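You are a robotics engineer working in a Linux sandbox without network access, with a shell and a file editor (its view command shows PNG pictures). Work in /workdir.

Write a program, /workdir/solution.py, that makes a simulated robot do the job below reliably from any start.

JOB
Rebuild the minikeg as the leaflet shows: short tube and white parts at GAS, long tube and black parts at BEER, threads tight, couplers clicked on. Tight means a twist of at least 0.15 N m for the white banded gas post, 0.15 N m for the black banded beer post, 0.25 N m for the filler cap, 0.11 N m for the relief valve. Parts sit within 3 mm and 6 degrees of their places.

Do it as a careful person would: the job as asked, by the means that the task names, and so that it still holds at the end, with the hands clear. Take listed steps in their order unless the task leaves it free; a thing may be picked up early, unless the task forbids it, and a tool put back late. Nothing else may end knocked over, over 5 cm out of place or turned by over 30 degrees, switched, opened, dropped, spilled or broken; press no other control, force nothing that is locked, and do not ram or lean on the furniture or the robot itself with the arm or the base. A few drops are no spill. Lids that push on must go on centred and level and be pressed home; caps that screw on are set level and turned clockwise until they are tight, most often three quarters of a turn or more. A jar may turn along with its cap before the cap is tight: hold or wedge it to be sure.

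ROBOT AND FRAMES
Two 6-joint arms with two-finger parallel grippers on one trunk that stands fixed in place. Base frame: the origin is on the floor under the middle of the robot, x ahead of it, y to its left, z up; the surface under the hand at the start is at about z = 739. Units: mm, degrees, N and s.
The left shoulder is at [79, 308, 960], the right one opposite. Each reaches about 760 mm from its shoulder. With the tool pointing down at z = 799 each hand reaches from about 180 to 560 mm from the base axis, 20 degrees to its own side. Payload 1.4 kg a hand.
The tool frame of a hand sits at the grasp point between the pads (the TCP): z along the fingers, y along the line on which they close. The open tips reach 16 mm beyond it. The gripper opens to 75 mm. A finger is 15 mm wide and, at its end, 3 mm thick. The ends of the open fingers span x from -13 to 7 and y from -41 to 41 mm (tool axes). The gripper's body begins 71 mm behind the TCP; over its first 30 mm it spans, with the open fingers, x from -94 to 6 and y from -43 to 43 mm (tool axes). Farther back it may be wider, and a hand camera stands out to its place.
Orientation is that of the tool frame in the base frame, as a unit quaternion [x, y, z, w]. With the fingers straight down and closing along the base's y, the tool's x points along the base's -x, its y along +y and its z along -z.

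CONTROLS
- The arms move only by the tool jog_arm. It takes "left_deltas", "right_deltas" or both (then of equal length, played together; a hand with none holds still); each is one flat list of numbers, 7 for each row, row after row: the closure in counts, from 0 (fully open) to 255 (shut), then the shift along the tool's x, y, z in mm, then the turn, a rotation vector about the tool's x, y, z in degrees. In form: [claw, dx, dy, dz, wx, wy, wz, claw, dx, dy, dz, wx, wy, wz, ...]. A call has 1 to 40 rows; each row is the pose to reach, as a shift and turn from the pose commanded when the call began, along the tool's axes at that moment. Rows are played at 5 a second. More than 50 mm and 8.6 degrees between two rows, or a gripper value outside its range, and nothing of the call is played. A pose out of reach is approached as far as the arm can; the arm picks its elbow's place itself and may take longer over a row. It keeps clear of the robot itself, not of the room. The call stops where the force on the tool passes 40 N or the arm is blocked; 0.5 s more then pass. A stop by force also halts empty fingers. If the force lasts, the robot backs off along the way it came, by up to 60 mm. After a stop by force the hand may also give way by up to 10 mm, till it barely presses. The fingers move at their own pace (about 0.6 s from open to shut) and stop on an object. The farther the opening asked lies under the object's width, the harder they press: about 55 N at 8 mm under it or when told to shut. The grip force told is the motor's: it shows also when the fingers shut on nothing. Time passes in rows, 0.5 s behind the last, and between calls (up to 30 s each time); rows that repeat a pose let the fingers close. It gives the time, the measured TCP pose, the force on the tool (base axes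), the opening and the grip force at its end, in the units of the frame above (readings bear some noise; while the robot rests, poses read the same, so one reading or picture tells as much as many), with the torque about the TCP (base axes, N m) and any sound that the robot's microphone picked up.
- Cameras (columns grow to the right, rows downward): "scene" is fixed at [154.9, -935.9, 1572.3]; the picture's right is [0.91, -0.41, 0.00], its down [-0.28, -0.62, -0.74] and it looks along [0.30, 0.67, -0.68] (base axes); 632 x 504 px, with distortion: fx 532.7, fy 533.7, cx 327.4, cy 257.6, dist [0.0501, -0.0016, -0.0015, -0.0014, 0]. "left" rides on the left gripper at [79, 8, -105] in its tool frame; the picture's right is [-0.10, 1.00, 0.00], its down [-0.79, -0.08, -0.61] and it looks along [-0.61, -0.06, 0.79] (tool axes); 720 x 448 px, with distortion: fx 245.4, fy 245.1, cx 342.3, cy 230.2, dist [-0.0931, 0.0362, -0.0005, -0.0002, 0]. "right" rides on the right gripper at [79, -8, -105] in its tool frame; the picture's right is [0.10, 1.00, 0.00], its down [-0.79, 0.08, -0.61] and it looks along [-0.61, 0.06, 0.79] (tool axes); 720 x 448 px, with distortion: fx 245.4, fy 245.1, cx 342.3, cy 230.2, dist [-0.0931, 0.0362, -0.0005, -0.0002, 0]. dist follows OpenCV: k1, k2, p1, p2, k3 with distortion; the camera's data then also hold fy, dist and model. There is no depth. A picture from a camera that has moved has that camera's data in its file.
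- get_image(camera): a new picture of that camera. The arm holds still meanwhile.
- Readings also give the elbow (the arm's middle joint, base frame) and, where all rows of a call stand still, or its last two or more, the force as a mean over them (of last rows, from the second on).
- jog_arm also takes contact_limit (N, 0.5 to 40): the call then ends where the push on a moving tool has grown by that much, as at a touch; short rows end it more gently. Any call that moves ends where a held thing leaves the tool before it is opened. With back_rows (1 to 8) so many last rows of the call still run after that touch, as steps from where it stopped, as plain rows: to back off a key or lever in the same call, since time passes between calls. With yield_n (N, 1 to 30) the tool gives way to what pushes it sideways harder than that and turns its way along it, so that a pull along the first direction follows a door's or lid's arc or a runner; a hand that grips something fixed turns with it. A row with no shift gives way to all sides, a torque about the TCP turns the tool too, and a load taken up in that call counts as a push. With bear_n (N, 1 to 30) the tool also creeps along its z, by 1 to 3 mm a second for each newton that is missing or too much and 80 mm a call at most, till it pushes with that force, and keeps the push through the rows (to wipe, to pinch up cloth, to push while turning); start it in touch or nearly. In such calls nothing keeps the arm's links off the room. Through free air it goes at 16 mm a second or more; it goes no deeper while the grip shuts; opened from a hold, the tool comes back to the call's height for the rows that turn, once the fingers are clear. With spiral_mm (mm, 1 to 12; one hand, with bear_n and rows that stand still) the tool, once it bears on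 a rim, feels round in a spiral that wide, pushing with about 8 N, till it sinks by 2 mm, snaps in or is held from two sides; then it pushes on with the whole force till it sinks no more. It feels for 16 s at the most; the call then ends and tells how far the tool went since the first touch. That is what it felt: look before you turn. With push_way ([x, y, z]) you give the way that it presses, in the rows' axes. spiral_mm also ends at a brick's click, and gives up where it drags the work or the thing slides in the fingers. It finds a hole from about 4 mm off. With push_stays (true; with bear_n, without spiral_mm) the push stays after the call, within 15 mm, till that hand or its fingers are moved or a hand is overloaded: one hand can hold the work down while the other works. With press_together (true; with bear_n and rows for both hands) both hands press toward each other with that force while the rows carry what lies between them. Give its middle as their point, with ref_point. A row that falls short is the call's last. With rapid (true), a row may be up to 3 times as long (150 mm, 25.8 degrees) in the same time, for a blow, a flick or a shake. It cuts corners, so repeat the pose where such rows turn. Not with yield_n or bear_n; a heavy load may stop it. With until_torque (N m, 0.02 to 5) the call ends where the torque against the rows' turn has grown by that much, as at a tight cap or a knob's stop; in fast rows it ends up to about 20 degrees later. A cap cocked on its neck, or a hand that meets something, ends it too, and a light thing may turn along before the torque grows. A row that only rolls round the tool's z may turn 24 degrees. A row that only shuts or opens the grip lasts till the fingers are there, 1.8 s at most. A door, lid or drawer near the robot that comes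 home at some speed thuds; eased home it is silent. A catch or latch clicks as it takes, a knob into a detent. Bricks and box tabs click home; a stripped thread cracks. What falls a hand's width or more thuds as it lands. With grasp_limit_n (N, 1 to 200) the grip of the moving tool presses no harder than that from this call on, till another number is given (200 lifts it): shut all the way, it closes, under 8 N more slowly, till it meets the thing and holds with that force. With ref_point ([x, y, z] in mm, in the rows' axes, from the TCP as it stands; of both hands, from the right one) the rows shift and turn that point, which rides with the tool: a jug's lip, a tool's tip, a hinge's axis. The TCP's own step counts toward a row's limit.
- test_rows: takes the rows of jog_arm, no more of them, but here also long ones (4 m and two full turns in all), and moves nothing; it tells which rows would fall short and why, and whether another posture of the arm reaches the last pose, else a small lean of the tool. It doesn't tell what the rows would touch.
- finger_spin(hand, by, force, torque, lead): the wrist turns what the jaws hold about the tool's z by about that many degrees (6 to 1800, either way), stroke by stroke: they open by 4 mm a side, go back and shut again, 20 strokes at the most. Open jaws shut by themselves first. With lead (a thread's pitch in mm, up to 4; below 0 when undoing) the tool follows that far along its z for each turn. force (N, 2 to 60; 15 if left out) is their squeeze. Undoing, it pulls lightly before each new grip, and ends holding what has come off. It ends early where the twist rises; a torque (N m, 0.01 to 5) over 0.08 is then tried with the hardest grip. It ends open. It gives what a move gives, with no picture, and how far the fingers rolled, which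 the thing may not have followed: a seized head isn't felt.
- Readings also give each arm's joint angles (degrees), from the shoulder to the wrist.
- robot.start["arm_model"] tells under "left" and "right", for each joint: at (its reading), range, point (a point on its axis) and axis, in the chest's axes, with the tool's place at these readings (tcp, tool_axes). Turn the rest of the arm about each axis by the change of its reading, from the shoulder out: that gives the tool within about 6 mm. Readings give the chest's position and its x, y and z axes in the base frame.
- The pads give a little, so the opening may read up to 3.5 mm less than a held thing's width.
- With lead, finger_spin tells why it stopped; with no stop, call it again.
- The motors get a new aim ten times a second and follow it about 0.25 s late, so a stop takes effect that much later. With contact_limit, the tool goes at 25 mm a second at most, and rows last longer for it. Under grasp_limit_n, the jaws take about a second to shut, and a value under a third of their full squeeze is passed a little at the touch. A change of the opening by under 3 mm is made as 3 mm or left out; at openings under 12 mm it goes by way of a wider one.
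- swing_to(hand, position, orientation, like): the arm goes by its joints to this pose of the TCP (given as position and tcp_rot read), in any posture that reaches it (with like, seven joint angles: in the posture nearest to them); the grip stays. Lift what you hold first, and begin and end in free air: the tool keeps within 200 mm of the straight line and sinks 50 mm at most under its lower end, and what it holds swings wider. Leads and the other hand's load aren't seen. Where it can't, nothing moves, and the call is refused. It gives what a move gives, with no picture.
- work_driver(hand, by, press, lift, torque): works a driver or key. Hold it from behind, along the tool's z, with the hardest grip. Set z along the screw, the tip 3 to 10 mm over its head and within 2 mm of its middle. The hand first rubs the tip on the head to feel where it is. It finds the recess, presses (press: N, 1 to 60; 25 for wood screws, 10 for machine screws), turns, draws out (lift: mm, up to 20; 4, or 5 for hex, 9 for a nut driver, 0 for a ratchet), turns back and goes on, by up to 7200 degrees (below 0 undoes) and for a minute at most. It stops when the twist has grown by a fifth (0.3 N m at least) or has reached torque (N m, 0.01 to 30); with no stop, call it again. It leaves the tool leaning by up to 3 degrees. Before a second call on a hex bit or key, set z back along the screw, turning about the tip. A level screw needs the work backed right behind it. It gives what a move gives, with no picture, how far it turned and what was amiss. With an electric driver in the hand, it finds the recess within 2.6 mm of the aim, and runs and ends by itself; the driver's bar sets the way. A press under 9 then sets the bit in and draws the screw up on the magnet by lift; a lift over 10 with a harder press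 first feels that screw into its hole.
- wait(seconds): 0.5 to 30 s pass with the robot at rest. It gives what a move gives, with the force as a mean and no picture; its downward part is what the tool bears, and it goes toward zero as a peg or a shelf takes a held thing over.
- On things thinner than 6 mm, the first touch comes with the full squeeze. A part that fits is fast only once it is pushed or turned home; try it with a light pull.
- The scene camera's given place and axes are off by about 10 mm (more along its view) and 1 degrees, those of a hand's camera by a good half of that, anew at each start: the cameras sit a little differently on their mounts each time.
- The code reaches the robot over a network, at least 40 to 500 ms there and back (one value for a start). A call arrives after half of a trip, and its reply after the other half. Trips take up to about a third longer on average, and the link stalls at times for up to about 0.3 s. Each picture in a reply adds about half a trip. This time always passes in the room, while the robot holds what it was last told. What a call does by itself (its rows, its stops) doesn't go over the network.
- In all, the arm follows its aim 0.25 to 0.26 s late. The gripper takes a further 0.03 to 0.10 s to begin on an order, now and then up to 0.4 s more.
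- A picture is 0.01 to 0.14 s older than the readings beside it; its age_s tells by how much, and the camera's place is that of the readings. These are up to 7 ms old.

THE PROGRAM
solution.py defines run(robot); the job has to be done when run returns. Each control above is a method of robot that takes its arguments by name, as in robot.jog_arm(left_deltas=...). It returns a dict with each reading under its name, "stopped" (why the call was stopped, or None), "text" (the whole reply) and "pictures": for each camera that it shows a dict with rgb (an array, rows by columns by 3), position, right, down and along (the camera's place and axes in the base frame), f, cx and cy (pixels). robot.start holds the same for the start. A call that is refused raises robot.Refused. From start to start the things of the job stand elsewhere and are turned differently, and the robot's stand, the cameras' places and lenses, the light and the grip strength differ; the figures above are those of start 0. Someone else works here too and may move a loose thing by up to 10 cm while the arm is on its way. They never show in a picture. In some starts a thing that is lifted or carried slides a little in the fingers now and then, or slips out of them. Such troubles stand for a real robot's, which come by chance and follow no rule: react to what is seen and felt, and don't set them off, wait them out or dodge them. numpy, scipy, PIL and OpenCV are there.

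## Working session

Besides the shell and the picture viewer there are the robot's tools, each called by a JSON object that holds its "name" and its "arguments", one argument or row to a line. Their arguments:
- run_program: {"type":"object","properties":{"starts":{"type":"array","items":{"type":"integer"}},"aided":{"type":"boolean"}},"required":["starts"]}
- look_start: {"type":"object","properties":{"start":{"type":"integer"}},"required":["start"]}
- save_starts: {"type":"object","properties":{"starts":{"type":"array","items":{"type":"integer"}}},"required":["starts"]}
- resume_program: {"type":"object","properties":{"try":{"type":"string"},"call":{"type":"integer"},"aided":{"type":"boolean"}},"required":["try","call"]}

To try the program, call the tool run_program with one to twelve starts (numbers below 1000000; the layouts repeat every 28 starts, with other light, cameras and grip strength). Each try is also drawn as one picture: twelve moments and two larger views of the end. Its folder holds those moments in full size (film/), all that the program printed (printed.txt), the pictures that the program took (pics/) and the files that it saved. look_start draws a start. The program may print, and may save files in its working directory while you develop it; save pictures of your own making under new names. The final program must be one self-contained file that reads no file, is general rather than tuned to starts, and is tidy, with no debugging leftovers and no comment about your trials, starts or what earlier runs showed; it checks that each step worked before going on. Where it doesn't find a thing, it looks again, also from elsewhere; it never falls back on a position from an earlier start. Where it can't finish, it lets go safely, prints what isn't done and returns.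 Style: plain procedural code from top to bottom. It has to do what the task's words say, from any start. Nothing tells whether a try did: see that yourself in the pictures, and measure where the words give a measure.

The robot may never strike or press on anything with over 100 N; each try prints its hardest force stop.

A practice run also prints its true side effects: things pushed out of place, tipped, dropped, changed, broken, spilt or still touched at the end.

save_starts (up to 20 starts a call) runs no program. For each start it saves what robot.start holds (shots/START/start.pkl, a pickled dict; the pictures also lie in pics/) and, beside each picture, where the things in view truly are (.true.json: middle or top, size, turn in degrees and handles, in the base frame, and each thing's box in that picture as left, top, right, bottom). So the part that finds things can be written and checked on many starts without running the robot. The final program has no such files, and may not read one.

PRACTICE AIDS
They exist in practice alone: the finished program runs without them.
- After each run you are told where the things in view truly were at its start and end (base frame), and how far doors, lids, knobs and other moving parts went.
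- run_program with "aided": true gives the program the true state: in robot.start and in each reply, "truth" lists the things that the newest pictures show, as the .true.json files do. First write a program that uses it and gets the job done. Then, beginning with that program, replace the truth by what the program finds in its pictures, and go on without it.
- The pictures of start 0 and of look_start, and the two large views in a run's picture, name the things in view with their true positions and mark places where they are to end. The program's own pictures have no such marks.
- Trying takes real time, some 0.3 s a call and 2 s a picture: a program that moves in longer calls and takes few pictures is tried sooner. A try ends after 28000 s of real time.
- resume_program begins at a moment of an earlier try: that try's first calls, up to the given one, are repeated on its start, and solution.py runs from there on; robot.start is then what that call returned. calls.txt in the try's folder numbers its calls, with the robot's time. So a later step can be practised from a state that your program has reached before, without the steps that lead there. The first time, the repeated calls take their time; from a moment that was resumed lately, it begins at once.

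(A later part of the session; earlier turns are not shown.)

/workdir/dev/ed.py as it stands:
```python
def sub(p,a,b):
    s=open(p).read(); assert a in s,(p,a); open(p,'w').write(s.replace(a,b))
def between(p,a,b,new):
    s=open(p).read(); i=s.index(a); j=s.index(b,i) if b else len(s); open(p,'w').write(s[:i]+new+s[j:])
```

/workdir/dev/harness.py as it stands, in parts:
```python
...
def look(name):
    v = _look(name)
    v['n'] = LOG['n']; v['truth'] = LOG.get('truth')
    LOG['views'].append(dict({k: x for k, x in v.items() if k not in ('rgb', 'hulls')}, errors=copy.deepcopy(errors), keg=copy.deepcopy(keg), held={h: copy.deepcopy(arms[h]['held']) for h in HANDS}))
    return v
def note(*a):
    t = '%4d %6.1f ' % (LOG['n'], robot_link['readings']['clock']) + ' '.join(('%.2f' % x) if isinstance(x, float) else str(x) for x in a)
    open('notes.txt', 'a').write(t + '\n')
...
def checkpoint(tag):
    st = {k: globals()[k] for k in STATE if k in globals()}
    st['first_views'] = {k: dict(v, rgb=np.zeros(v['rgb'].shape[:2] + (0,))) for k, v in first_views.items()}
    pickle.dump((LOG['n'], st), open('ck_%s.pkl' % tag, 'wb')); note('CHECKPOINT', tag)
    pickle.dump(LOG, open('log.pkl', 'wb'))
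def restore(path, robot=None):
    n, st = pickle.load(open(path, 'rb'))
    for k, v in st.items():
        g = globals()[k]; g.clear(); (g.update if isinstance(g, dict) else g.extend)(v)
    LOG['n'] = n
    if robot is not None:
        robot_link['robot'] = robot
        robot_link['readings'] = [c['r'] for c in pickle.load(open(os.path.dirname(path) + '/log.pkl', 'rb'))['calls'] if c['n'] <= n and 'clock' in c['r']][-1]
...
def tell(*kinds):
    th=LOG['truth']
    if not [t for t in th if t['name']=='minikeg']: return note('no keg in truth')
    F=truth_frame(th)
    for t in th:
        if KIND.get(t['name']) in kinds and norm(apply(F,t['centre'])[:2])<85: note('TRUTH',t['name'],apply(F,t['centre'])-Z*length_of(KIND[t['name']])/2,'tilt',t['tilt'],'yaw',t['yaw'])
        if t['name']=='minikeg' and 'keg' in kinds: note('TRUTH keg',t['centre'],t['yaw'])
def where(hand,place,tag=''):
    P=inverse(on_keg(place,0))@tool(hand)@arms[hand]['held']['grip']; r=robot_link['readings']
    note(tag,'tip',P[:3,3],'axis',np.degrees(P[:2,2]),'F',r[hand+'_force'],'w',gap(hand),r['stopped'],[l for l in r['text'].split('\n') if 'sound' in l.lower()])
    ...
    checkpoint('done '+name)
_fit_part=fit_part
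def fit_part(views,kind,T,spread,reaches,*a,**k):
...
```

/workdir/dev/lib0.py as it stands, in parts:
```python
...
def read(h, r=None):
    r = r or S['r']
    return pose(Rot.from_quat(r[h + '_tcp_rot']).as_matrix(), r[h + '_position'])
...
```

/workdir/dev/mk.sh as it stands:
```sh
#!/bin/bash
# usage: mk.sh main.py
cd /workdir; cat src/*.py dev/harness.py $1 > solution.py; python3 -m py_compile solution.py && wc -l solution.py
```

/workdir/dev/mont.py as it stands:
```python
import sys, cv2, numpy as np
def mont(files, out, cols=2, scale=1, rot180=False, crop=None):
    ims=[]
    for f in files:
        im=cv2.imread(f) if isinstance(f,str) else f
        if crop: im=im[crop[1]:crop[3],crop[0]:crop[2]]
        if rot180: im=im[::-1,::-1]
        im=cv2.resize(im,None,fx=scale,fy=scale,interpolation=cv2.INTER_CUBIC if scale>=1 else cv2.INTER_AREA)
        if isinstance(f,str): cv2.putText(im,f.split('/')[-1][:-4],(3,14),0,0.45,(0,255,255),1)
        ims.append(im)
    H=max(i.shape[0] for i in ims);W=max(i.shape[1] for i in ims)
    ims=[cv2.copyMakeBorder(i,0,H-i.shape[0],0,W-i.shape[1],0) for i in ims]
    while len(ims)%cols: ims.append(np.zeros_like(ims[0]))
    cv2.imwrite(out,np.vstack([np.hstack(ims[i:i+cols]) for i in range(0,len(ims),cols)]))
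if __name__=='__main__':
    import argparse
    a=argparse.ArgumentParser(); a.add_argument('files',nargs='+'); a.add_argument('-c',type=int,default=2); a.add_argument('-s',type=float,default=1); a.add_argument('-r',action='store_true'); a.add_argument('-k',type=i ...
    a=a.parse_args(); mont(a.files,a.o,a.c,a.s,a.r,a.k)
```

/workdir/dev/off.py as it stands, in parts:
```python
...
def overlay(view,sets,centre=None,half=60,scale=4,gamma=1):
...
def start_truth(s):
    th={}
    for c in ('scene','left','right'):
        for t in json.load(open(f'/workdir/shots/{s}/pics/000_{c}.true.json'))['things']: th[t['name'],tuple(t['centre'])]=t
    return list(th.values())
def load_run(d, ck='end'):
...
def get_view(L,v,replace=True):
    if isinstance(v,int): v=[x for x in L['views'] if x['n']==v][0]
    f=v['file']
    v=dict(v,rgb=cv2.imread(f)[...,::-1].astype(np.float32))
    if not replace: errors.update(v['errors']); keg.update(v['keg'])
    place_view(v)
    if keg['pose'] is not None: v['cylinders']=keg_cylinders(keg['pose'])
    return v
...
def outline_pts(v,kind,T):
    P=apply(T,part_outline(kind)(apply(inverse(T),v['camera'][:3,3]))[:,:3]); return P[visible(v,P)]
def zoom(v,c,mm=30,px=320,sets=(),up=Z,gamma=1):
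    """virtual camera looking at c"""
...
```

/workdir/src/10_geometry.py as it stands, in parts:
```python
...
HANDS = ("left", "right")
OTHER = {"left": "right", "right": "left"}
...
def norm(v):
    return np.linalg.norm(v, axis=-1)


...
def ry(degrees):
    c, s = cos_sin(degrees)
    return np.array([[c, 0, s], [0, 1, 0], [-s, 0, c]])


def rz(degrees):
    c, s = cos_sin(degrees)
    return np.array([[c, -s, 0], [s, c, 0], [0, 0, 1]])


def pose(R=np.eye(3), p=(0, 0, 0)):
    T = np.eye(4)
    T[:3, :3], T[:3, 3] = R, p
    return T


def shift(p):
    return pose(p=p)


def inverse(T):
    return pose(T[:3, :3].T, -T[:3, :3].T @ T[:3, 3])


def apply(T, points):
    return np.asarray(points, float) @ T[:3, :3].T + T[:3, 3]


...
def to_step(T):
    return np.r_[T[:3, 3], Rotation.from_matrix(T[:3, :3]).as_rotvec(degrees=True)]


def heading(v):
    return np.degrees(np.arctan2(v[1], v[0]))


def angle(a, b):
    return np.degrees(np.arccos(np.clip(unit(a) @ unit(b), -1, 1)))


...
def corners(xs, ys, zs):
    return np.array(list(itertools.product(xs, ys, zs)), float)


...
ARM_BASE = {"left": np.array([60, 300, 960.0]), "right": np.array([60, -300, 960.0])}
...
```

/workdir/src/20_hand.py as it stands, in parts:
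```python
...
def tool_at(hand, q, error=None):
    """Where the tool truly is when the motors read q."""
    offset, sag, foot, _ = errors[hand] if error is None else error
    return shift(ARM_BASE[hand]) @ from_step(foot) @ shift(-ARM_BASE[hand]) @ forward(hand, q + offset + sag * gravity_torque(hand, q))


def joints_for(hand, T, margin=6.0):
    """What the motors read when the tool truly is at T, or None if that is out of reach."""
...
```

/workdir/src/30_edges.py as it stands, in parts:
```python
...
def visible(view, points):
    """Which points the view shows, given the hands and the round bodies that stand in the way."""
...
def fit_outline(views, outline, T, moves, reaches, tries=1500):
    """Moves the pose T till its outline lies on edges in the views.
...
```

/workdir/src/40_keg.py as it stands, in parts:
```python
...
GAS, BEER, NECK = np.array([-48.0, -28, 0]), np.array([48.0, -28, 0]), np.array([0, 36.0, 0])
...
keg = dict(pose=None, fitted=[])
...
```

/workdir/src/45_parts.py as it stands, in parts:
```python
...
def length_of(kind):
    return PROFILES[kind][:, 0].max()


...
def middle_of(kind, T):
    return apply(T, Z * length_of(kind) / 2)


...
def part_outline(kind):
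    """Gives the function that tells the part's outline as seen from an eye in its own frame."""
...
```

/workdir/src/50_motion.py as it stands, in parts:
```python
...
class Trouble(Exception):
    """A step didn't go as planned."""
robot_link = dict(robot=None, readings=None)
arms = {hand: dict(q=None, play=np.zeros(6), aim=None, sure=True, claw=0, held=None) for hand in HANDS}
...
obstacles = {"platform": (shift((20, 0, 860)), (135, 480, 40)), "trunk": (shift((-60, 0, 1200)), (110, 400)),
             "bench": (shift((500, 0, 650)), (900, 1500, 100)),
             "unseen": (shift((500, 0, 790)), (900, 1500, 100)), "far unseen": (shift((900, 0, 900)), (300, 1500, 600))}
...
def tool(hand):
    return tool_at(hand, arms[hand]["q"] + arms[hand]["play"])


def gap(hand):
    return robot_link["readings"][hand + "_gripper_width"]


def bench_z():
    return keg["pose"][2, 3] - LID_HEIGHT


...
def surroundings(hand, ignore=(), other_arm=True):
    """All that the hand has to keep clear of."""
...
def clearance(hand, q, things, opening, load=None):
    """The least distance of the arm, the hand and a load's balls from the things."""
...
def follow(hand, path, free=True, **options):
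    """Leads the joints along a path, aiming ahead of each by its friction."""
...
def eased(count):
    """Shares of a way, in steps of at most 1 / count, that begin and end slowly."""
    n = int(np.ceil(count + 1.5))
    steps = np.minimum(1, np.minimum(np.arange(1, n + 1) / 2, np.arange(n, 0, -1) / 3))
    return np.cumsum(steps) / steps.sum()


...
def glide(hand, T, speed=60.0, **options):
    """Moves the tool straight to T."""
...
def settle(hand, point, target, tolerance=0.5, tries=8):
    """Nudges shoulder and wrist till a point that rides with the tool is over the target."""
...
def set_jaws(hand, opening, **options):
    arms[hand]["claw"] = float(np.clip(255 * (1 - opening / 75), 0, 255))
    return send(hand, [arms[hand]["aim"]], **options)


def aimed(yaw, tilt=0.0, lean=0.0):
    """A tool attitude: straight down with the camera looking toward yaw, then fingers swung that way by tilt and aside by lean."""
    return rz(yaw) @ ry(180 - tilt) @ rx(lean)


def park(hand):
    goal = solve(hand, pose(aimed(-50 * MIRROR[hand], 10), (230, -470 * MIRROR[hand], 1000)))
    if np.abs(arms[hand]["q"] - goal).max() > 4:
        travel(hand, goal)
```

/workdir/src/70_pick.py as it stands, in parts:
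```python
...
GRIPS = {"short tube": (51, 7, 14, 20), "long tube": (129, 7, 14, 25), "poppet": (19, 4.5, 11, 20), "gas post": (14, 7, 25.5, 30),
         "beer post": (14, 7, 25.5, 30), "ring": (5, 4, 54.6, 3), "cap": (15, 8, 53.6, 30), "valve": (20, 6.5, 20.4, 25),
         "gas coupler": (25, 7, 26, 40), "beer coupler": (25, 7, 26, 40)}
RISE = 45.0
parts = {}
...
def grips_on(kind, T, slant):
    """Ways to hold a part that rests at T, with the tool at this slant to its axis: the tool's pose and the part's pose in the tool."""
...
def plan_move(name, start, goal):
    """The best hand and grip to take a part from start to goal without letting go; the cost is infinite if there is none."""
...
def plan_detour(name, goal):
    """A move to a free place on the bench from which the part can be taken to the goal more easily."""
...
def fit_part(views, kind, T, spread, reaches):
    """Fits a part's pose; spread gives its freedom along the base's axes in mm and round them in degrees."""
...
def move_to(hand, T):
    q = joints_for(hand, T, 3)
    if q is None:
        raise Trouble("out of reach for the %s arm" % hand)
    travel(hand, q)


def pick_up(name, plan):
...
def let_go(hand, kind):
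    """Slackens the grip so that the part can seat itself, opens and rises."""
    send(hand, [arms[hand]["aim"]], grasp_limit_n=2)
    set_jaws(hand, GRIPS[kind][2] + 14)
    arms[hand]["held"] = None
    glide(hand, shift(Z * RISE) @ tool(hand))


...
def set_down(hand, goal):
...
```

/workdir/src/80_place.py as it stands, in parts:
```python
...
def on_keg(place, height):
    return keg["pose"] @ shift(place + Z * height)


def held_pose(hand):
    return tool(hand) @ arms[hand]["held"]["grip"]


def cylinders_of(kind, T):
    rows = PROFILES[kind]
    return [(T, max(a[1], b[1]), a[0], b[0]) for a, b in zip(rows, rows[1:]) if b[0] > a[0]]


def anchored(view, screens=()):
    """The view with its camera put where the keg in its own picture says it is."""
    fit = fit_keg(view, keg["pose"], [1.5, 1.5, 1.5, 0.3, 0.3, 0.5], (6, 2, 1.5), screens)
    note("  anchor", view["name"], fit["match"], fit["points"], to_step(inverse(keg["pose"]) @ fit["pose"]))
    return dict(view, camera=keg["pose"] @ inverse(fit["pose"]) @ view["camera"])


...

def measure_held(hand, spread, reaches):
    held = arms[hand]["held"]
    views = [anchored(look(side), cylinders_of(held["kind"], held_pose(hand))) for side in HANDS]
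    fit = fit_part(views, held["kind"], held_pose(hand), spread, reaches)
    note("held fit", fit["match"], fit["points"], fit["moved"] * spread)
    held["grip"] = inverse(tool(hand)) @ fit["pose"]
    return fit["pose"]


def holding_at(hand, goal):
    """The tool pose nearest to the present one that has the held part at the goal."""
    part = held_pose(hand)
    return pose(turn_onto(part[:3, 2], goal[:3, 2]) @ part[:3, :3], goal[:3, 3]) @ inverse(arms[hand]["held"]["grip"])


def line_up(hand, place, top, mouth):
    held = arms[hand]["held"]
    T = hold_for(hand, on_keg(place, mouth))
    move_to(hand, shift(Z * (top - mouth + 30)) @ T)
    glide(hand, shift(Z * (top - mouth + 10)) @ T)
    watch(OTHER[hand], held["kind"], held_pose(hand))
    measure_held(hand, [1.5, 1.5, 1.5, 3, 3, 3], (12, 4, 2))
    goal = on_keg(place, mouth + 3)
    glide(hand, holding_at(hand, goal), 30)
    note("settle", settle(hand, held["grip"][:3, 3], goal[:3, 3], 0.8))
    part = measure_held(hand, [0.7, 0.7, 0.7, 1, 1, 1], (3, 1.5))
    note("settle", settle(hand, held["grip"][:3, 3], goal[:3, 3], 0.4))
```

```bash
cd /workdir; cat runs/020_start4/notes.txt
```

```text
 364  633.1 settle 0.15
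 365  635.2 w 24.40 16.90
 365  635.2 CHECKPOINT s0
 366  637.1 -75 [ 0.7   1.14 -0.36 -0.36  0.29 -1.58] [-3.2, 2.1, 0.6] [0.05, 0.06, 0.19] 24.40 None [] lag [-0.06  0.39 -0.45 -0.18 -0.27  1.61]
 367  637.1 TRUTH keg [320.0, 79.0, 818.0] -178.00
 367  637.1 TRUTH white banded gas post [-48.02 -28.34   1.5 ] tilt 0 yaw 0.00
 368  639.2 -60 [ 0.08  1.45 -0.16 -0.17  0.37 -1.71] [-4.2, 2.3, -0.4] [0.07, 0.02, 0.19] 24.80 None [] lag [-0.29  0.43 -0.57 -0.   -0.33  1.52]
 369  639.2 TRUTH keg [320.0, 79.0, 818.0] -178.00
 369  639.2 TRUTH white banded gas post [-48.02 -28.34   1.5 ] tilt 0 yaw -4.00
 370  641.3 -45 [-0.36  1.49 -0.37 -0.17  0.4  -1.08] [-0.5, 0.9, 0.6] [0.03, -0.01, 0.08] 24.40 None [] lag [-0.32  0.15 -0.12 -0.25 -0.21  0.86]
 371  641.3 TRUTH keg [320.0, 79.0, 818.0] -178.00
 371  641.3 TRUTH white banded gas post [-48.02 -28.34   1.5 ] tilt 0 yaw -4.00
 372  643.4 -30 [-0.62  1.7  -0.23  0.05  0.18 -1.92] [-5.3, 3.3, -0.2] [0.01, 0.01, 0.23] 24.80 None [] lag [-0.47  0.34 -0.39  0.12 -0.2   1.55]
 373  643.4 TRUTH keg [320.0, 79.0, 818.0] -178.00
 373  643.4 TRUTH white banded gas post [-48.02 -28.34   1.5 ] tilt 0 yaw -5.00
 375  644.8 TRUTH white banded gas post [-48.02 -28.34   1.5 ] tilt 0 yaw -5.00
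 376  646.1 settle 0.39
 377  647.6 w 24.40 32.50
 377  647.6 CHECKPOINT s1
 378  650.0 -15 [ 0.18  1.13 -1.21  0.26  0.08 -1.18] [-3.7, 3.3, 1.8] [-0.15, 0.0, 0.11] 24.10 None [] lag [-0.36  0.44 -0.31  0.04 -0.27  0.92]
 379  650.0 TRUTH keg [320.0, 79.0, 818.0] -178.00
 379  650.0 TRUTH white banded gas post [-48.02 -28.34   1.5 ] tilt 0 yaw -5.00
 380  652.1 0 [-0.48  0.79 -1.08  0.19 -0.13 -3.28] [-2.2, 1.6, 0.7] [0.0, 0.02, 0.38] 24.10 None [] lag [-0.52  0.26 -0.09 -0.03 -0.17  2.86]
 381  652.1 TRUTH keg [320.0, 79.0, 818.0] -178.00
 381  652.1 TRUTH white banded gas post [-48.02 -28.34   1.5 ] tilt 0 yaw -11.00
 382  654.3 15 [ 0.49  1.07 -0.45  0.16 -0.1  -2.04] [3.4, -1.7, 0.9] [0.01, 0.03, 0.24] 24.40 None [] lag [-0.43 -0.18  0.33 -0.22 -0.18  1.71]
 383  654.3 TRUTH keg [320.0, 79.0, 818.0] -178.00
 383  654.3 TRUTH white banded gas post [-48.02 -28.34   1.5 ] tilt 0 yaw -11.00
 384  656.4 30 [ 0.04  1.1  -0.53  0.18 -0.34 -3.01] [5.8, -4.4, 2.5] [0.03, 0.03, 0.44] 24.10 None [] lag [-0.54 -0.32  0.58 -0.21 -0.41  2.57]
 385  656.4 TRUTH keg [320.0, 79.0, 818.0] -178.00
 385  656.4 TRUTH white banded gas post [-48.02 -28.34   1.5 ] tilt 0 yaw -11.00
 387  658.6 TRUTH white banded gas post [-48.02 -28.34   1.5 ] tilt 0 yaw -11.00
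 388  659.9 settle 0.53
 389  661.5 w 23.70 60.00
 389  661.5 CHECKPOINT s2
 390  663.4 45 [ 0.97  0.43 -0.27  0.29 -0.6  -7.33] [0.2, 0.7, 1.0] [-0.06, -0.11, 0.51] 24.40 None [] lag [-1.02 -0.58  0.95 -0.25 -0.7   6.41]
 391  663.4 TRUTH keg [320.0, 79.0, 818.0] -178.00
 391  663.4 TRUTH white banded gas post [-48.02 -28.34   1.5 ] tilt 0 yaw -11.00
 392  665.5 60 [ 0.12  0.37 -0.26  0.14 -0.6  -6.5 ] [-0.1, -0.8, 1.0] [-0.03, -0.13, 0.42] 23.70 None [] lag [-0.72 -0.87  1.36 -0.42 -0.64  5.88]
 393  665.5 TRUTH keg [320.0, 79.0, 818.0] -178.00
 393  665.5 TRUTH white banded gas post [-48.02 -28.34   1.5 ] tilt 0 yaw -11.00
 394  667.6 75 [ 1.5   0.16 -0.58  0.09 -0.68 -7.2 ] [3.7, -2.1, 1.4] [-0.01, 0.0, 0.55] 24.40 None [] lag [-0.84 -1.    1.62 -0.61 -0.79  6.46]
 395  667.6 TRUTH keg [320.0, 79.0, 818.0] -178.00
 395  667.6 TRUTH white banded gas post [-48.02 -28.34   1.5 ] tilt 0 yaw -11.00
 396  669.8 90 [ 0.38 -0.13 -0.44 -0.11 -0.74 -6.55] [-0.7, -1.1, 1.1] [-0.02, 0.03, 0.47] 23.70 None [] lag [-0.48 -0.98  1.55 -0.51 -0.86  6.15]
 397  669.8 TRUTH keg [320.0, 79.0, 818.0] -178.00
 397  669.8 TRUTH white banded gas post [-48.02 -28.34   1.5 ] tilt 0 yaw -11.00
 399  671.3 TRUTH white banded gas post [-48.02 -28.34   1.5 ] tilt 0 yaw -11.00
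 399  671.3 CHECKPOINT end
```

```bash
cd /workdir; cat > dev/r1.py <<'E'
exec(open('/workdir/dev/off.py').read())
for s in range(28):
    th=start_truth(s); k=[t for t in th if t['name']=='minikeg'][0]
    K=pose(rz(k['yaw']),np.array(k['centre'])+[0,0,53]); out=[]
    for pl,h in ((GAS,27),(BEER,27),(NECK,35),(NECK,62)):
        p=apply(K,pl+Z*h); o=[]
        for hand in HANDS:
            b=heading(p-ARM_BASE[hand])
            ok=[joints_for(hand,pose(aimed(b+a),p),4) is not None and joints_for(hand,pose(aimed(b+a),p+Z*0),4) is not None for a in range(-130,131,5)]
            runs=[len(list(g))*5 for v,g in itertools.groupby(ok) if v]
            up=max([u for u in range(0,100,5) for a in range(-120,121,15) if joints_for(hand,pose(aimed(b+a),p+Z*u),4) is not None],default=-1)
            o.append('%3d/%3d/%2d'%(norm((p-ARM_BASE[hand])[:2]),max(runs,default=0),up))
        out.append(' '.join(o))
    print('%2d'%s,k['centre'][:2],' | '.join(out))
ims=[cv2.imread(f'shots/{s}/pics/000_scene.png') for s in range(28)]
mont(ims,'tmp/a.png',6,0.42)
E
python3 dev/r1.py
```

```text
 0 [308.0, -129.0] 492/ 30/20 356/245/95 | 451/235/65 276/245/95 | 528/  0/-1 285/245/95 | 528/  0/-1 285/245/95
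 1 [434.0, -54.0] 546/  0/-1 410/235/95 | 543/  0/-1 501/ 20/ 5 | 479/ 45/30 439/235/65 | 479/ 15/ 0 439/ 75/40
 2 [464.0, -161.0] 650/  0/-1 404/235/95 | 634/  0/-1 482/ 40/30 | 577/  0/-1 409/235/85 | 577/  0/-1 409/235/55
 3 [359.0, -60.0] 502/ 25/10 430/235/85 | 412/235/95 392/235/95 | 483/ 40/30 351/245/95 | 483/ 15/ 0 351/245/95
 4 [319.0, 79.0] 360/245/95 510/  5/-1 | 286/245/95 456/ 90/55 | 365/245/95 430/235/70 | 365/245/80 430/ 90/45
 5 [380.0, 2.0] 490/ 25/15 430/235/75 | 428/235/75 493/ 25/10 | 411/235/75 414/235/75 | 411/235/50 414/235/50
 6 [344.0, -79.0] 527/  0/-1 376/245/95 | 436/235/80 402/235/95 | 465/ 65/45 325/245/95 | 465/ 40/20 325/245/95
 7 [315.0, -117.0] 543/  0/-1 322/245/95 | 457/ 95/60 361/245/95 | 476/ 50/35 282/245/95 | 476/ 25/ 5 282/245/95
 8 [388.0, -68.0] 438/235/75 410/235/95 | 512/  5/-1 351/245/95 | 517/  0/-1 431/235/75 | 517/  0/-1 431/100/45
 9 [388.0, -60.0] 540/  0/-1 398/235/95 | 479/ 55/40 459/ 90/60 | 460/ 75/50 380/245/95 | 460/ 45/25 380/245/80
10 [414.0, -147.0] 596/  0/-1 440/235/70 | 514/  0/-1 371/245/95 | 590/  0/-1 362/245/95 | 590/  0/-1 362/245/80
11 [412.0, -186.0] 576/  0/-1 315/245/95 | 655/  0/-1 392/235/95 | 581/  0/-1 394/235/90 | 581/  0/-1 394/235/65
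12 [397.0, -38.0] 503/ 20/10 480/ 50/40 | 421/235/90 418/235/95 | 498/ 20/ 5 400/235/95 | 498/  0/-1 400/235/70
13 [477.0, -109.0] 529/  0/-1 451/ 90/55 | 604/  0/-1 417/235/80 | 608/  0/-1 492/ 15/ 0 | 608/  0/-1 492/  0/-1
14 [409.0, 25.0] 394/235/95 494/ 30/20 | 452/235/65 423/235/90 | 474/ 50/35 502/ 15/ 0 | 474/ 25/10 502/  0/-1
15 [468.0, -76.0] 507/  5/-1 479/ 45/30 | 557/  0/-1 412/235/85 | 586/  0/-1 492/ 20/ 5 | 586/  0/-1 492/  0/-1
16 [422.0, -173.0] 584/  0/-1 328/245/95 | 649/  0/-1 416/235/95 | 570/  0/-1 400/235/95 | 570/  0/-1 400/235/65
17 [465.0, 16.0] 439/235/75 508/ 10/-1 | 516/  0/-1 471/ 65/50 | 518/  0/-1 547/  0/-1 | 518/  0/-1 547/  0/-1
18 [380.0, -159.0] 603/  0/-1 327/245/95 | 571/  0/-1 405/235/90 | 526/  0/-1 331/245/95 | 526/  0/-1 331/245/85
19 [245.0, -102.0] 469/ 75/55 215/245/95 | 476/ 60/50 304/245/95 | 406/235/95 289/245/95 | 406/235/70 289/245/95
20 [329.0, -132.0] 453/ 90/55 326/245/95 | 534/  0/-1 267/245/95 | 530/  0/-1 347/245/95 | 530/  0/-1 347/245/80
21 [476.0, -34.0] 523/  0/-1 438/235/65 | 586/  0/-1 527/  0/-1 | 507/  0/-1 509/  0/-1 | 507/  0/-1 509/  0/-1
22 [400.0, 15.0] 444/235/80 518/  5/-1 | 397/235/95 430/235/90 | 475/ 55/40 451/235/65 | 475/ 30/15 451/ 65/40
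23 [486.0, -141.0] 608/  0/-1 401/235/95 | 665/  0/-1 495/ 25/15 | 585/  0/-1 465/ 60/40 | 585/  0/-1 465/ 35/15
24 [380.0, 20.0] 455/ 90/60 407/235/95 | 455/ 95/60 502/ 15/ 0 | 389/235/95 451/ 90/55 | 389/235/70 451/ 50/30
25 [411.0, -130.0] 590/  0/-1 357/245/95 | 579/  0/-1 444/235/75 | 519/  0/-1 379/245/95 | 519/  0/-1 379/245/80
26 [395.0, -100.0] 466/ 70/50 389/235/95 | 547/  0/-1 345/245/95 | 543/  0/-1 422/235/75 | 543/  0/-1 422/235/50
27 [449.0, -28.0] 457/ 95/60 484/ 45/35 | 519/  0/-1 423/235/90 | 537/  0/-1 503/ 10/-1 | 537/  0/-1 503/  0/-1
```

View /workdir/tmp/a.png

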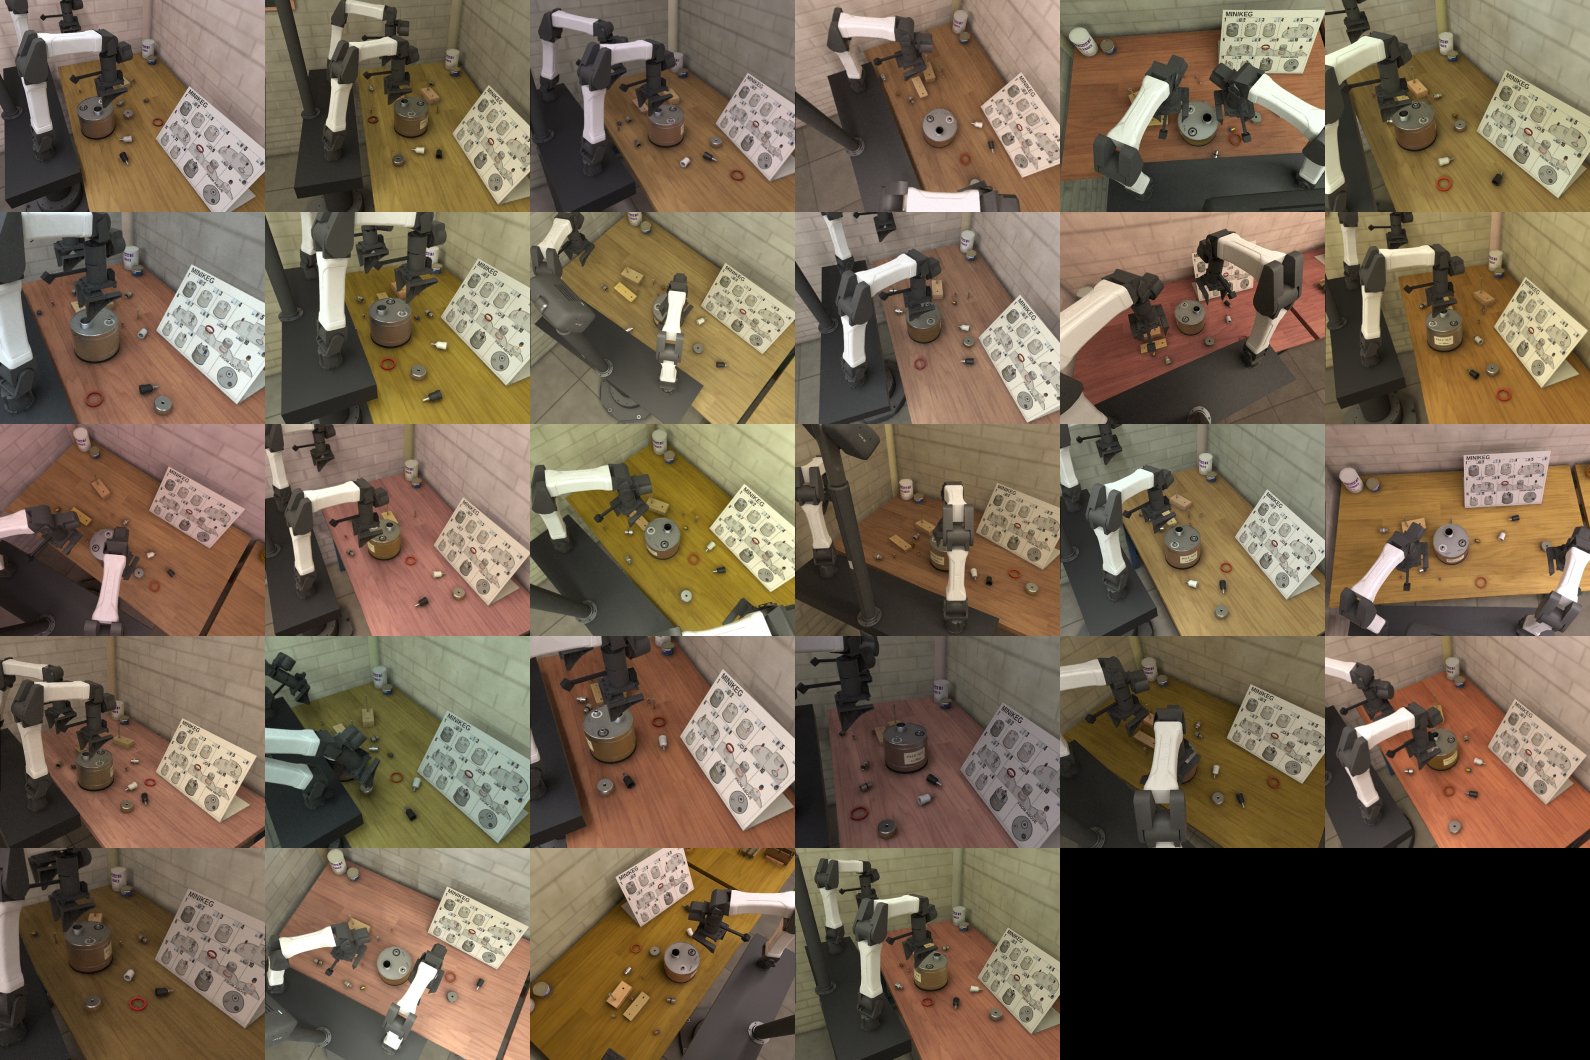

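```bash
cd /workdir; python3 - <<'E'
exec(open('dev/ed.py').read())
between('src/70_pick.py','def fit_part(','def move_to(','''def fit_part(views, kind, T, spread, reaches, axes=np.eye(3)):
    """Fits a part's pose; spread gives its freedom along the axes in mm and round them in degrees."""
    centre = shift(Z * length_of(kind) / 2)
    outline = part_outline(kind)

    def centred(eye):
        return outline(apply(centre, eye)) - np.r_[centre[:3, 3], np.zeros(4)]
    moves = np.diag(spread) @ np.kron(np.eye(2), axes.T @ T[:3, :3]) * [1, 1, 1, 1, 1, 0]
    fit = fit_outline(views, centred, T @ centre, moves, reaches)
    return dict(fit, pose=fit["pose"] @ inverse(centre))


''')
E
cat > dev/v3.py <<'E'
exec(open('/workdir/dev/off.py').read())
L=load_run('017_start4'); ims=[]
for n in (236,239,247):
    vs=[get_view(L,m,False) for m in (n-1,n)]
    h='left'; H=get_view(L,235,False)['held'][h]; k=H['kind']; T0=tool_at(h,vs[0]['q'][h])
    vs=[anchored(v,cylinders_of(k,T0@H['grip'])) for v in vs]
    fs=[]
    for a in (-20,-10,0,10,20):
        t=time.time()
        T=T0@pose(ry(a))@H['grip']; f=fit_part(vs,k,T,[3,.8,3,1.5,5,1.5],(12,4,2),T0[:3,:3]); fs.append(f)
        P=inverse(on_keg(GAS,0))@f['pose']; print(n,a,round(f['match'],2),f['points'],P[:3,3],np.degrees(P[:2,2]),round(time.time()-t,2))
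    f=max(fs,key=lambda f:f['match'])
    ims+=[zoom(v,middle_of(k,f['pose']),32,400,[outline_pts(v,k,f['pose'])[::2]]) for v in vs]
L=load_run('020_start4')
for n in (375,387,399):
    v=anchored(get_view(L,n,False)); f=fit_part([v],k,on_keg(GAS,1),[.3,.3,3,.1,.1,.1],(8,4,2)); print(f['match'],(inverse(on_keg(GAS,0))@f['pose'])[:3,3])
    if n>380: ims+=[zoom(v,middle_of(k,f['pose']),32,400,[outline_pts(v,k,f['pose'])[::2]])]
mont(ims,'tmp/a.png',4)
E
OMP_NUM_THREADS=1 python3 dev/v3.py
```

```text
236 -20 0.52 431 [-1.88 -1.42 44.88] [ 2.6  10.95] 0.04
236 -10 0.53 432 [-1.93 -1.3  44.89] [ 2.55 10.78] 0.03
236 0 0.47 415 [-1.38 -2.12 44.85] [3.07 8.81] 0.03
236 10 0.49 420 [ 1.23  7.25 46.18] [ -5.85 -12.62] 0.03
236 20 0.46 376 [ 2.04  6.27 47.01] [ -6.74 -17.26] 0.03
239 -20 0.58 432 [-0.14 -0.34 16.32] [3.85 3.87] 0.03
239 -10 0.58 431 [-0.27 -0.18 16.31] [4.05 3.63] 0.03
239 0 0.57 431 [-0.24 -0.04 16.4 ] [4.03 3.43] 0.04
239 10 0.46 440 [ 3.39  4.85 18.77] [ -4.1  -18.54] 0.03
239 20 0.42 454 [ 2.58  6.83 21.62] [ -4.34 -19.17] 0.03
247 -20 0.56 428 [-0.43  0.08  6.65] [3.09 1.91] 0.03
247 -10 0.57 428 [-0.49  0.07  6.68] [3.17 1.92] 0.03
247 0 0.56 427 [-0.51  0.13  6.68] [3.21 1.84] 0.03
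247 10 0.45 419 [3.69 5.95 7.97] [ -5.76 -20.74] 0.03
247 20 0.46 425 [ 4.69 10.44 10.77] [ -6.99 -25.25] 0.03
0.525154937699635 [-0.6  -0.03 -0.39]
0.5398254742902733 [-0.63 -0.39 -0.47]
0.5308931452846813 [ 0.28  0.43 -0.77]
```

View /workdir/tmp/a.png

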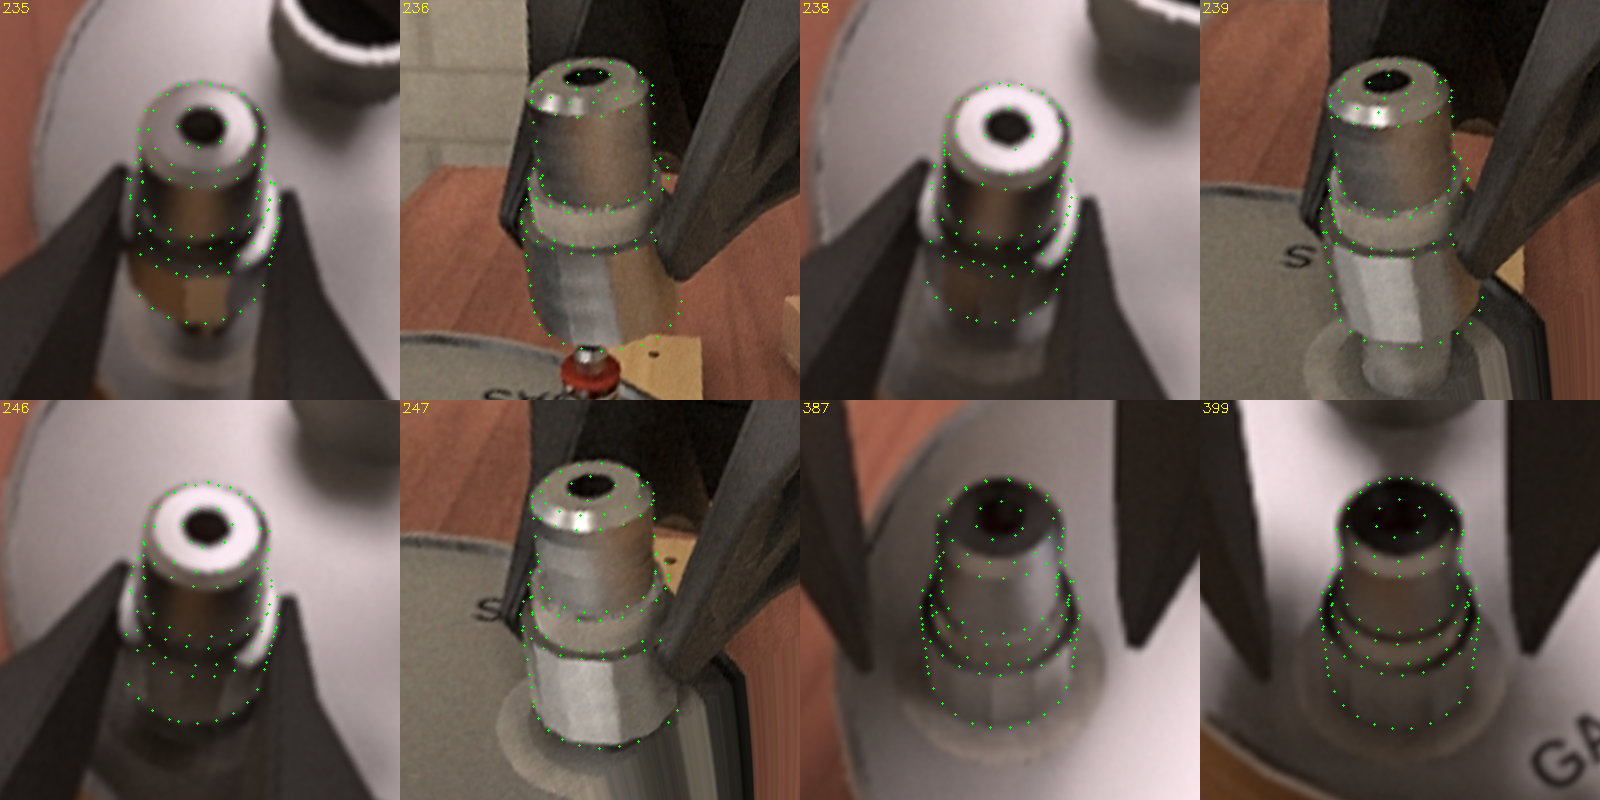

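```bash
cd /workdir; python3 - <<'E'
exec(open('dev/ed.py').read())
between('src/80_place.py','def measure_held(','def holding_at(','''def measure_held(hand):
    """Finds with both cameras how the part sits in the hand; it may have slid or swung between the pads."""
    held, T = arms[hand]["held"], tool(hand)
    kind = held["kind"]
    views = [anchored(look(side), cylinders_of(kind, held_pose(hand))) for side in HANDS]
    swing = 0.15 if kind == "poppet" else 1.0
    spread = [2.5, 1, 2.5, 1.5 * swing, 4 * swing, 1.5 * swing]
    fits = [(fit_part(views, kind, T @ pose(ry(turn)) @ held["grip"], spread, (12, 4, 2), T[:3, :3]), turn) for turn in (0, 0, -10, 10, -20, 20)]
    fit = max(fits, key=lambda entry: entry[0]["match"] - 0.01 / swing * (entry[1] != 0))[0]
    note("held fit", fit["match"], fit["points"], to_step(inverse(T) @ fit["pose"] @ inverse(held["grip"])), np.array([f["match"] for f, _ in fits]))
    held["grip"] = inverse(T) @ fit["pose"]
    return fit["pose"]


''')
sub('src/80_place.py','measure_held(hand, [1.5, 1.5, 1.5, 3, 3, 3], (12, 4, 2))','measure_held(hand)')
between('src/80_place.py','    goal = on_keg(place, mouth + 3)',None,'''    goal = on_keg(place, mouth + 3)
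    if top > mouth:
        glide(hand, holding_at(hand, on_keg(place, top + 4)), 30)
    glide(hand, holding_at(hand, goal), 30)
    note("settle", settle(hand, held["grip"][:3, 3], goal[:3, 3], 0.8))
    measure_held(hand)
    note("settle", settle(hand, held["grip"][:3, 3], goal[:3, 3], 0.4))


# ---------------------------------------------------------------- screwing

def widest_stroke(kind, T):
    """The hand and the tool poses for the longest clockwise stroke on a part that stands at T."""
    best = (0, None, None)
    for hand, slant in itertools.product(HANDS, (10, 20, 30, 40)):
        things = surroundings(hand, other_arm=False)
        poses = [place for place, _ in grips_on(kind, T, slant)][::-1]
        joints = [joints_for(hand, place, 7) for place in poses]
        free = [q is not None and joints_for(hand, shift(Z * RISE) @ place) is not None and clearance(hand, q, things, GRIPS[kind][2] + 14) > 3
                for q, place in zip(joints, poses)]
        for usable, run in itertools.groupby(zip(free * 2, poses * 2), key=lambda entry: entry[0]):
            stroke = [place for _, place in run]
            if usable and len(stroke) - slant / 5 + 6 > best[0]:
                best = (len(stroke) - slant / 5 + 6, hand, stroke)
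    if best[1] is None:
        raise Trouble("no room to turn the %s" % kind)
    return best[1:]


def screw_down(kind, T, twist, squeeze, most):
    """Turns the part stroke by stroke till it resists with this twist; gives the degrees turned."""
    hand, stroke = widest_stroke(kind, T)
    height, _, width, _ = GRIPS[kind]
    spot, turned = apply(T, Z * height), 0.0
    pad = apply(inverse(stroke[0]), spot)
    path = [joints_for(hand, shift(spot) @ pose(rz(-15 * (len(stroke) - 1) * share)) @ shift(-spot) @ stroke[0], 0) for share in eased(2 * len(stroke))]
    note("stroke", hand, len(stroke), angle(stroke[0][:3, 2], -Z))
    park(OTHER[hand])
    set_jaws(hand, width + 14)
    move_to(hand, shift(Z * RISE) @ stroke[0])
    glide(hand, stroke[0])
    while turned < most:
        settle(hand, pad, spot, 1.0, 3)
        set_jaws(hand, 0, grasp_limit_n=squeeze)
        w = gap(hand)
        reply = follow(hand, path, free=False, until_torque=twist)
        turned += (heading(stroke[0][:3, 1]) - heading(tool(hand)[:3, 1]) + 20) % 360 - 20
        note("turned", turned, w, gap(hand), apply(tool(hand), pad) - spot, reply[hand + "_force"], reply[hand + "_torque"], reply["stopped"], sounds(reply))
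        set_jaws(hand, width + 14)
        peek(hand, kind)
        if reply["stopped"]:
            break
        follow(hand, path[-3:3:-2] + path[3::-1], rapid=True)
    glide(hand, shift(Z * RISE) @ tool(hand))
    return turned
''')
between('dev/harness.py','def where(','_fit_part=','''def sounds(r): return [l for l in r['text'].split('\\n') if not l.startswith(('left_','right_','chest','clock','stopped'))]
def peek(hand,kind): look(hand); tell(kind)
def where(hand,place,tag=''):
    P=inverse(on_keg(place,0))@tool(hand)@arms[hand]['held']['grip']; r=robot_link['readings']
    note(tag,'tip',P[:3,3],'axis',np.degrees(P[:2,2]),'F',r[hand+'_force'],'w',gap(hand),r['stopped'],sounds(r))
def step(name,place,top,mouth,depths,fitted,release=True):
    for k in range(3):
        plan=plan_move(name,parts[name]['pose'],on_keg(place,mouth))
        if plan['cost']<20: break
        plan=plan_detour(name,on_keg(place,mouth)); note('DETOUR',name,plan['hand'],plan['slant'],plan['cost'],plan['goal'][:3,3],plan['goal'][:3,2])
        pick_up(name,plan); set_down(plan['hand'],plan['goal'])
    hand=plan['hand']; kind=parts[name]['kind']
    note('PLAN',name,hand,plan['slant'],plan['cost'])
    pick_up(name,plan)
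    line_up(hand,place,top,mouth); where(hand,place); tell(kind)
    checkpoint('lined '+name)
    for d in depths: glide(hand,holding_at(hand,on_keg(place,mouth-d)),15 if d<25 else 40); where(hand,place,d)
    measure_held(hand); where(hand,place); tell(kind)
    checkpoint('down '+name)
    P=held_pose(hand)
    let_go(hand,kind); vs=[anchored(look(h),cylinders_of(kind,P)) for h in HANDS]; tell(kind)
    f=fit_part(vs,kind,P,[1,1,4,3,3,3],(12,4,2)); P=inverse(on_keg(place,0))@f['pose']; note('REST',f['match'],P[:3,3],np.degrees(P[:2,2]))
    checkpoint('done '+name)
''')
E
cat > dev/m5.py <<'E'
def main(robot):
    restore('/workdir/runs/020_start4/ck_end.pkl',robot)
    glide('left',shift(Z*50)@tool('left'))
    keg['fitted']=[(GAS,13,25),(GAS,9,41),(BEER,7,17),(BEER,5.6,38)]
    step('beer post',BEER,38,15,(6,10,13),[])
    screw_down('beer post',on_keg(BEER,3),0.22,40,1400)
    keg['fitted']+=[(BEER,13,25),(BEER,9,41)]; checkpoint('posts')
    step('ring',NECK,23,23,(4,8,12),[])
    keg['fitted']+=[(NECK,27,8)]; checkpoint('ring')
    step('cap',NECK,23,23,(4,8,12,16),[])
E
dev/mk.sh dev/m5.py
```

```text
1423 solution.py
```

{"name": "resume_program", "arguments": {
  "try": "runs/020_start4",
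  "call": 399,
  "aided": true
}}

```text
start 4: the program ran to its end; ended at 674 s after 1 calls; force stops 0; side effects: none; picture: runs/021_start4/film.png
truly, at the start (base frame, mm): minikeg middle [319.0, 79.0, 818.0], turned -178.0 degrees; short gas tube middle [587.0, 134.0, 768.0], turned 70.0 degrees; poppet valve middle [546.0, 57.0, 756.0], turned -76.0 degrees; long beer tube middle [473.0, 363.0, 813.0], turned -69.0 degrees; poppet valve middle [576.0, 70.0, 756.0], turned 87.0 degrees; sealing ring middle [255.0, -87.0, 746.0], turned 152.0 degrees; white banded gas post middle [447.0, 153.0, 755.0], turned -133.0 degrees; gas coupler middle [435.0, -174.0, 756.0], turned -6.0 degrees; black banded beer post middle [187.0, 10.0, 755.0], turned -20.0 degrees; beer coupler middle [371.0, -296.0, 756.0], turned -163.0 degrees; filler cap middle [348.0, -189.0, 756.0], turned -153.0 degrees; relief valve middle [300.0, -77.0, 753.0], turned -157.0 degrees; parts block middle [366.0, 288.0, 751.0], turned -89.0 degrees; tube rack middle [484.0, 333.0, 760.0], turned -69.0 degrees
truly, at the end (base frame, mm): minikeg middle [320.0, 79.0, 818.0], turned -178.0 degrees; long beer tube middle [271.0, 105.0, 823.0], turned -118.0 degrees; poppet valve middle [271.0, 105.0, 895.0], turned 66.0 degrees; sealing ring middle [255.0, -87.0, 746.0], turned 152.0 degrees; white banded gas post middle [367.0, 109.0, 893.0], turned -11.0 degrees; gas coupler middle [435.0, -174.0, 756.0], turned -6.0 degrees; black banded beer post middle [187.0, 10.0, 755.0], turned -20.0 degrees; beer coupler middle [371.0, -296.0, 756.0], turned -163.0 degrees; filler cap middle [348.0, -189.0, 756.0], turned -153.0 degrees; relief valve middle [300.0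, -77.0, 753.0], turned -157.0 degrees; parts block middle [366.0, 288.0, 751.0], turned -89.0 degrees; tube rack middle [484.0, 333.0, 760.0], turned -69.0 degrees
Traceback (most recent call last):
  File "solution.py", line 1354, in run
    main(Proxy(robot))
    ~~~~^^^^^^^^^^^^^^
  File "solution.py", line 1418, in main
    step('beer post',BEER,38,15,(6,10,13),[])
    ~~~~^^^^^^^^^^^^^^^^^^^^^^^^^^^^^^^^^^^^^
  File "solution.py", line 1395, in step
    plan=plan_detour(name,on_keg(place,mouth)); note('DETOUR',name,plan['hand'],plan['slant'],plan['cost'],plan['goal'][:3,3],plan['goal'][:3,2])
  File "solution.py", line 1097, in plan_detour
    raise Trouble("the %s can't be reached" % name)
<run_path>.Trouble: the beer post can't be reached

cpu 15 real 16 calls 400
```

```bash
cd /workdir; grep -v anchor runs/021_start4/notes.txt
```

```text
 400  673.6 CHECKPOINT end
```

```bash
cd /workdir; cat > dev/v4.py <<'E'
exec(open('/workdir/dev/off.py').read())
ims=[]
def boxpts(T,h):
    P=[]
    for ax in range(3):
        for c in corners(*[(-h[k],h[k]) if k!=ax else [0] for k in range(3)]):
            P.append(c+np.outer(np.linspace(-h[ax],h[ax],int(h[ax]/5)+2),np.eye(3)[ax]))
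    return apply(T,np.vstack(P))
for d in sys.argv[1:]:
    L=load_run(d)
    P=boxpts(*obstacles['platform']); front=P[(P[:,0]>150)&(abs(P[:,1])<450)]
    V=[get_view(L,v) for v in L['views'] if v['name']!='scene']
    V.sort(key=lambda v:-visible(v,front).sum())
    for v in V[:2]: ims.append(overlay(v,[P],scale=1.1,gamma=.6)); print(d,v['n'],v['camera'][:3,3],bench_z())
mont(ims,'tmp/a.png',2)
E
OMP_NUM_THREADS=1 python3 dev/v4.py 016_start4 012_start7 012_start10
```

```text
016_start4 127 [183.98 203.54 972.64] 743.4321529377788
016_start4 193 [183.47 205.9  972.  ] 743.4321529377788
012_start7 41 [ 263.35 -254.22 1013.7 ] 737.7667327302863
012_start7 43 [ 217.16 -243.53 1107.67] 737.7667327302863
012_start10 63 [ 120.61 -541.23 1081.03] 742.7044948470451
012_start10 39 [ 217.95 -271.73 1007.17] 742.7044948470451
```

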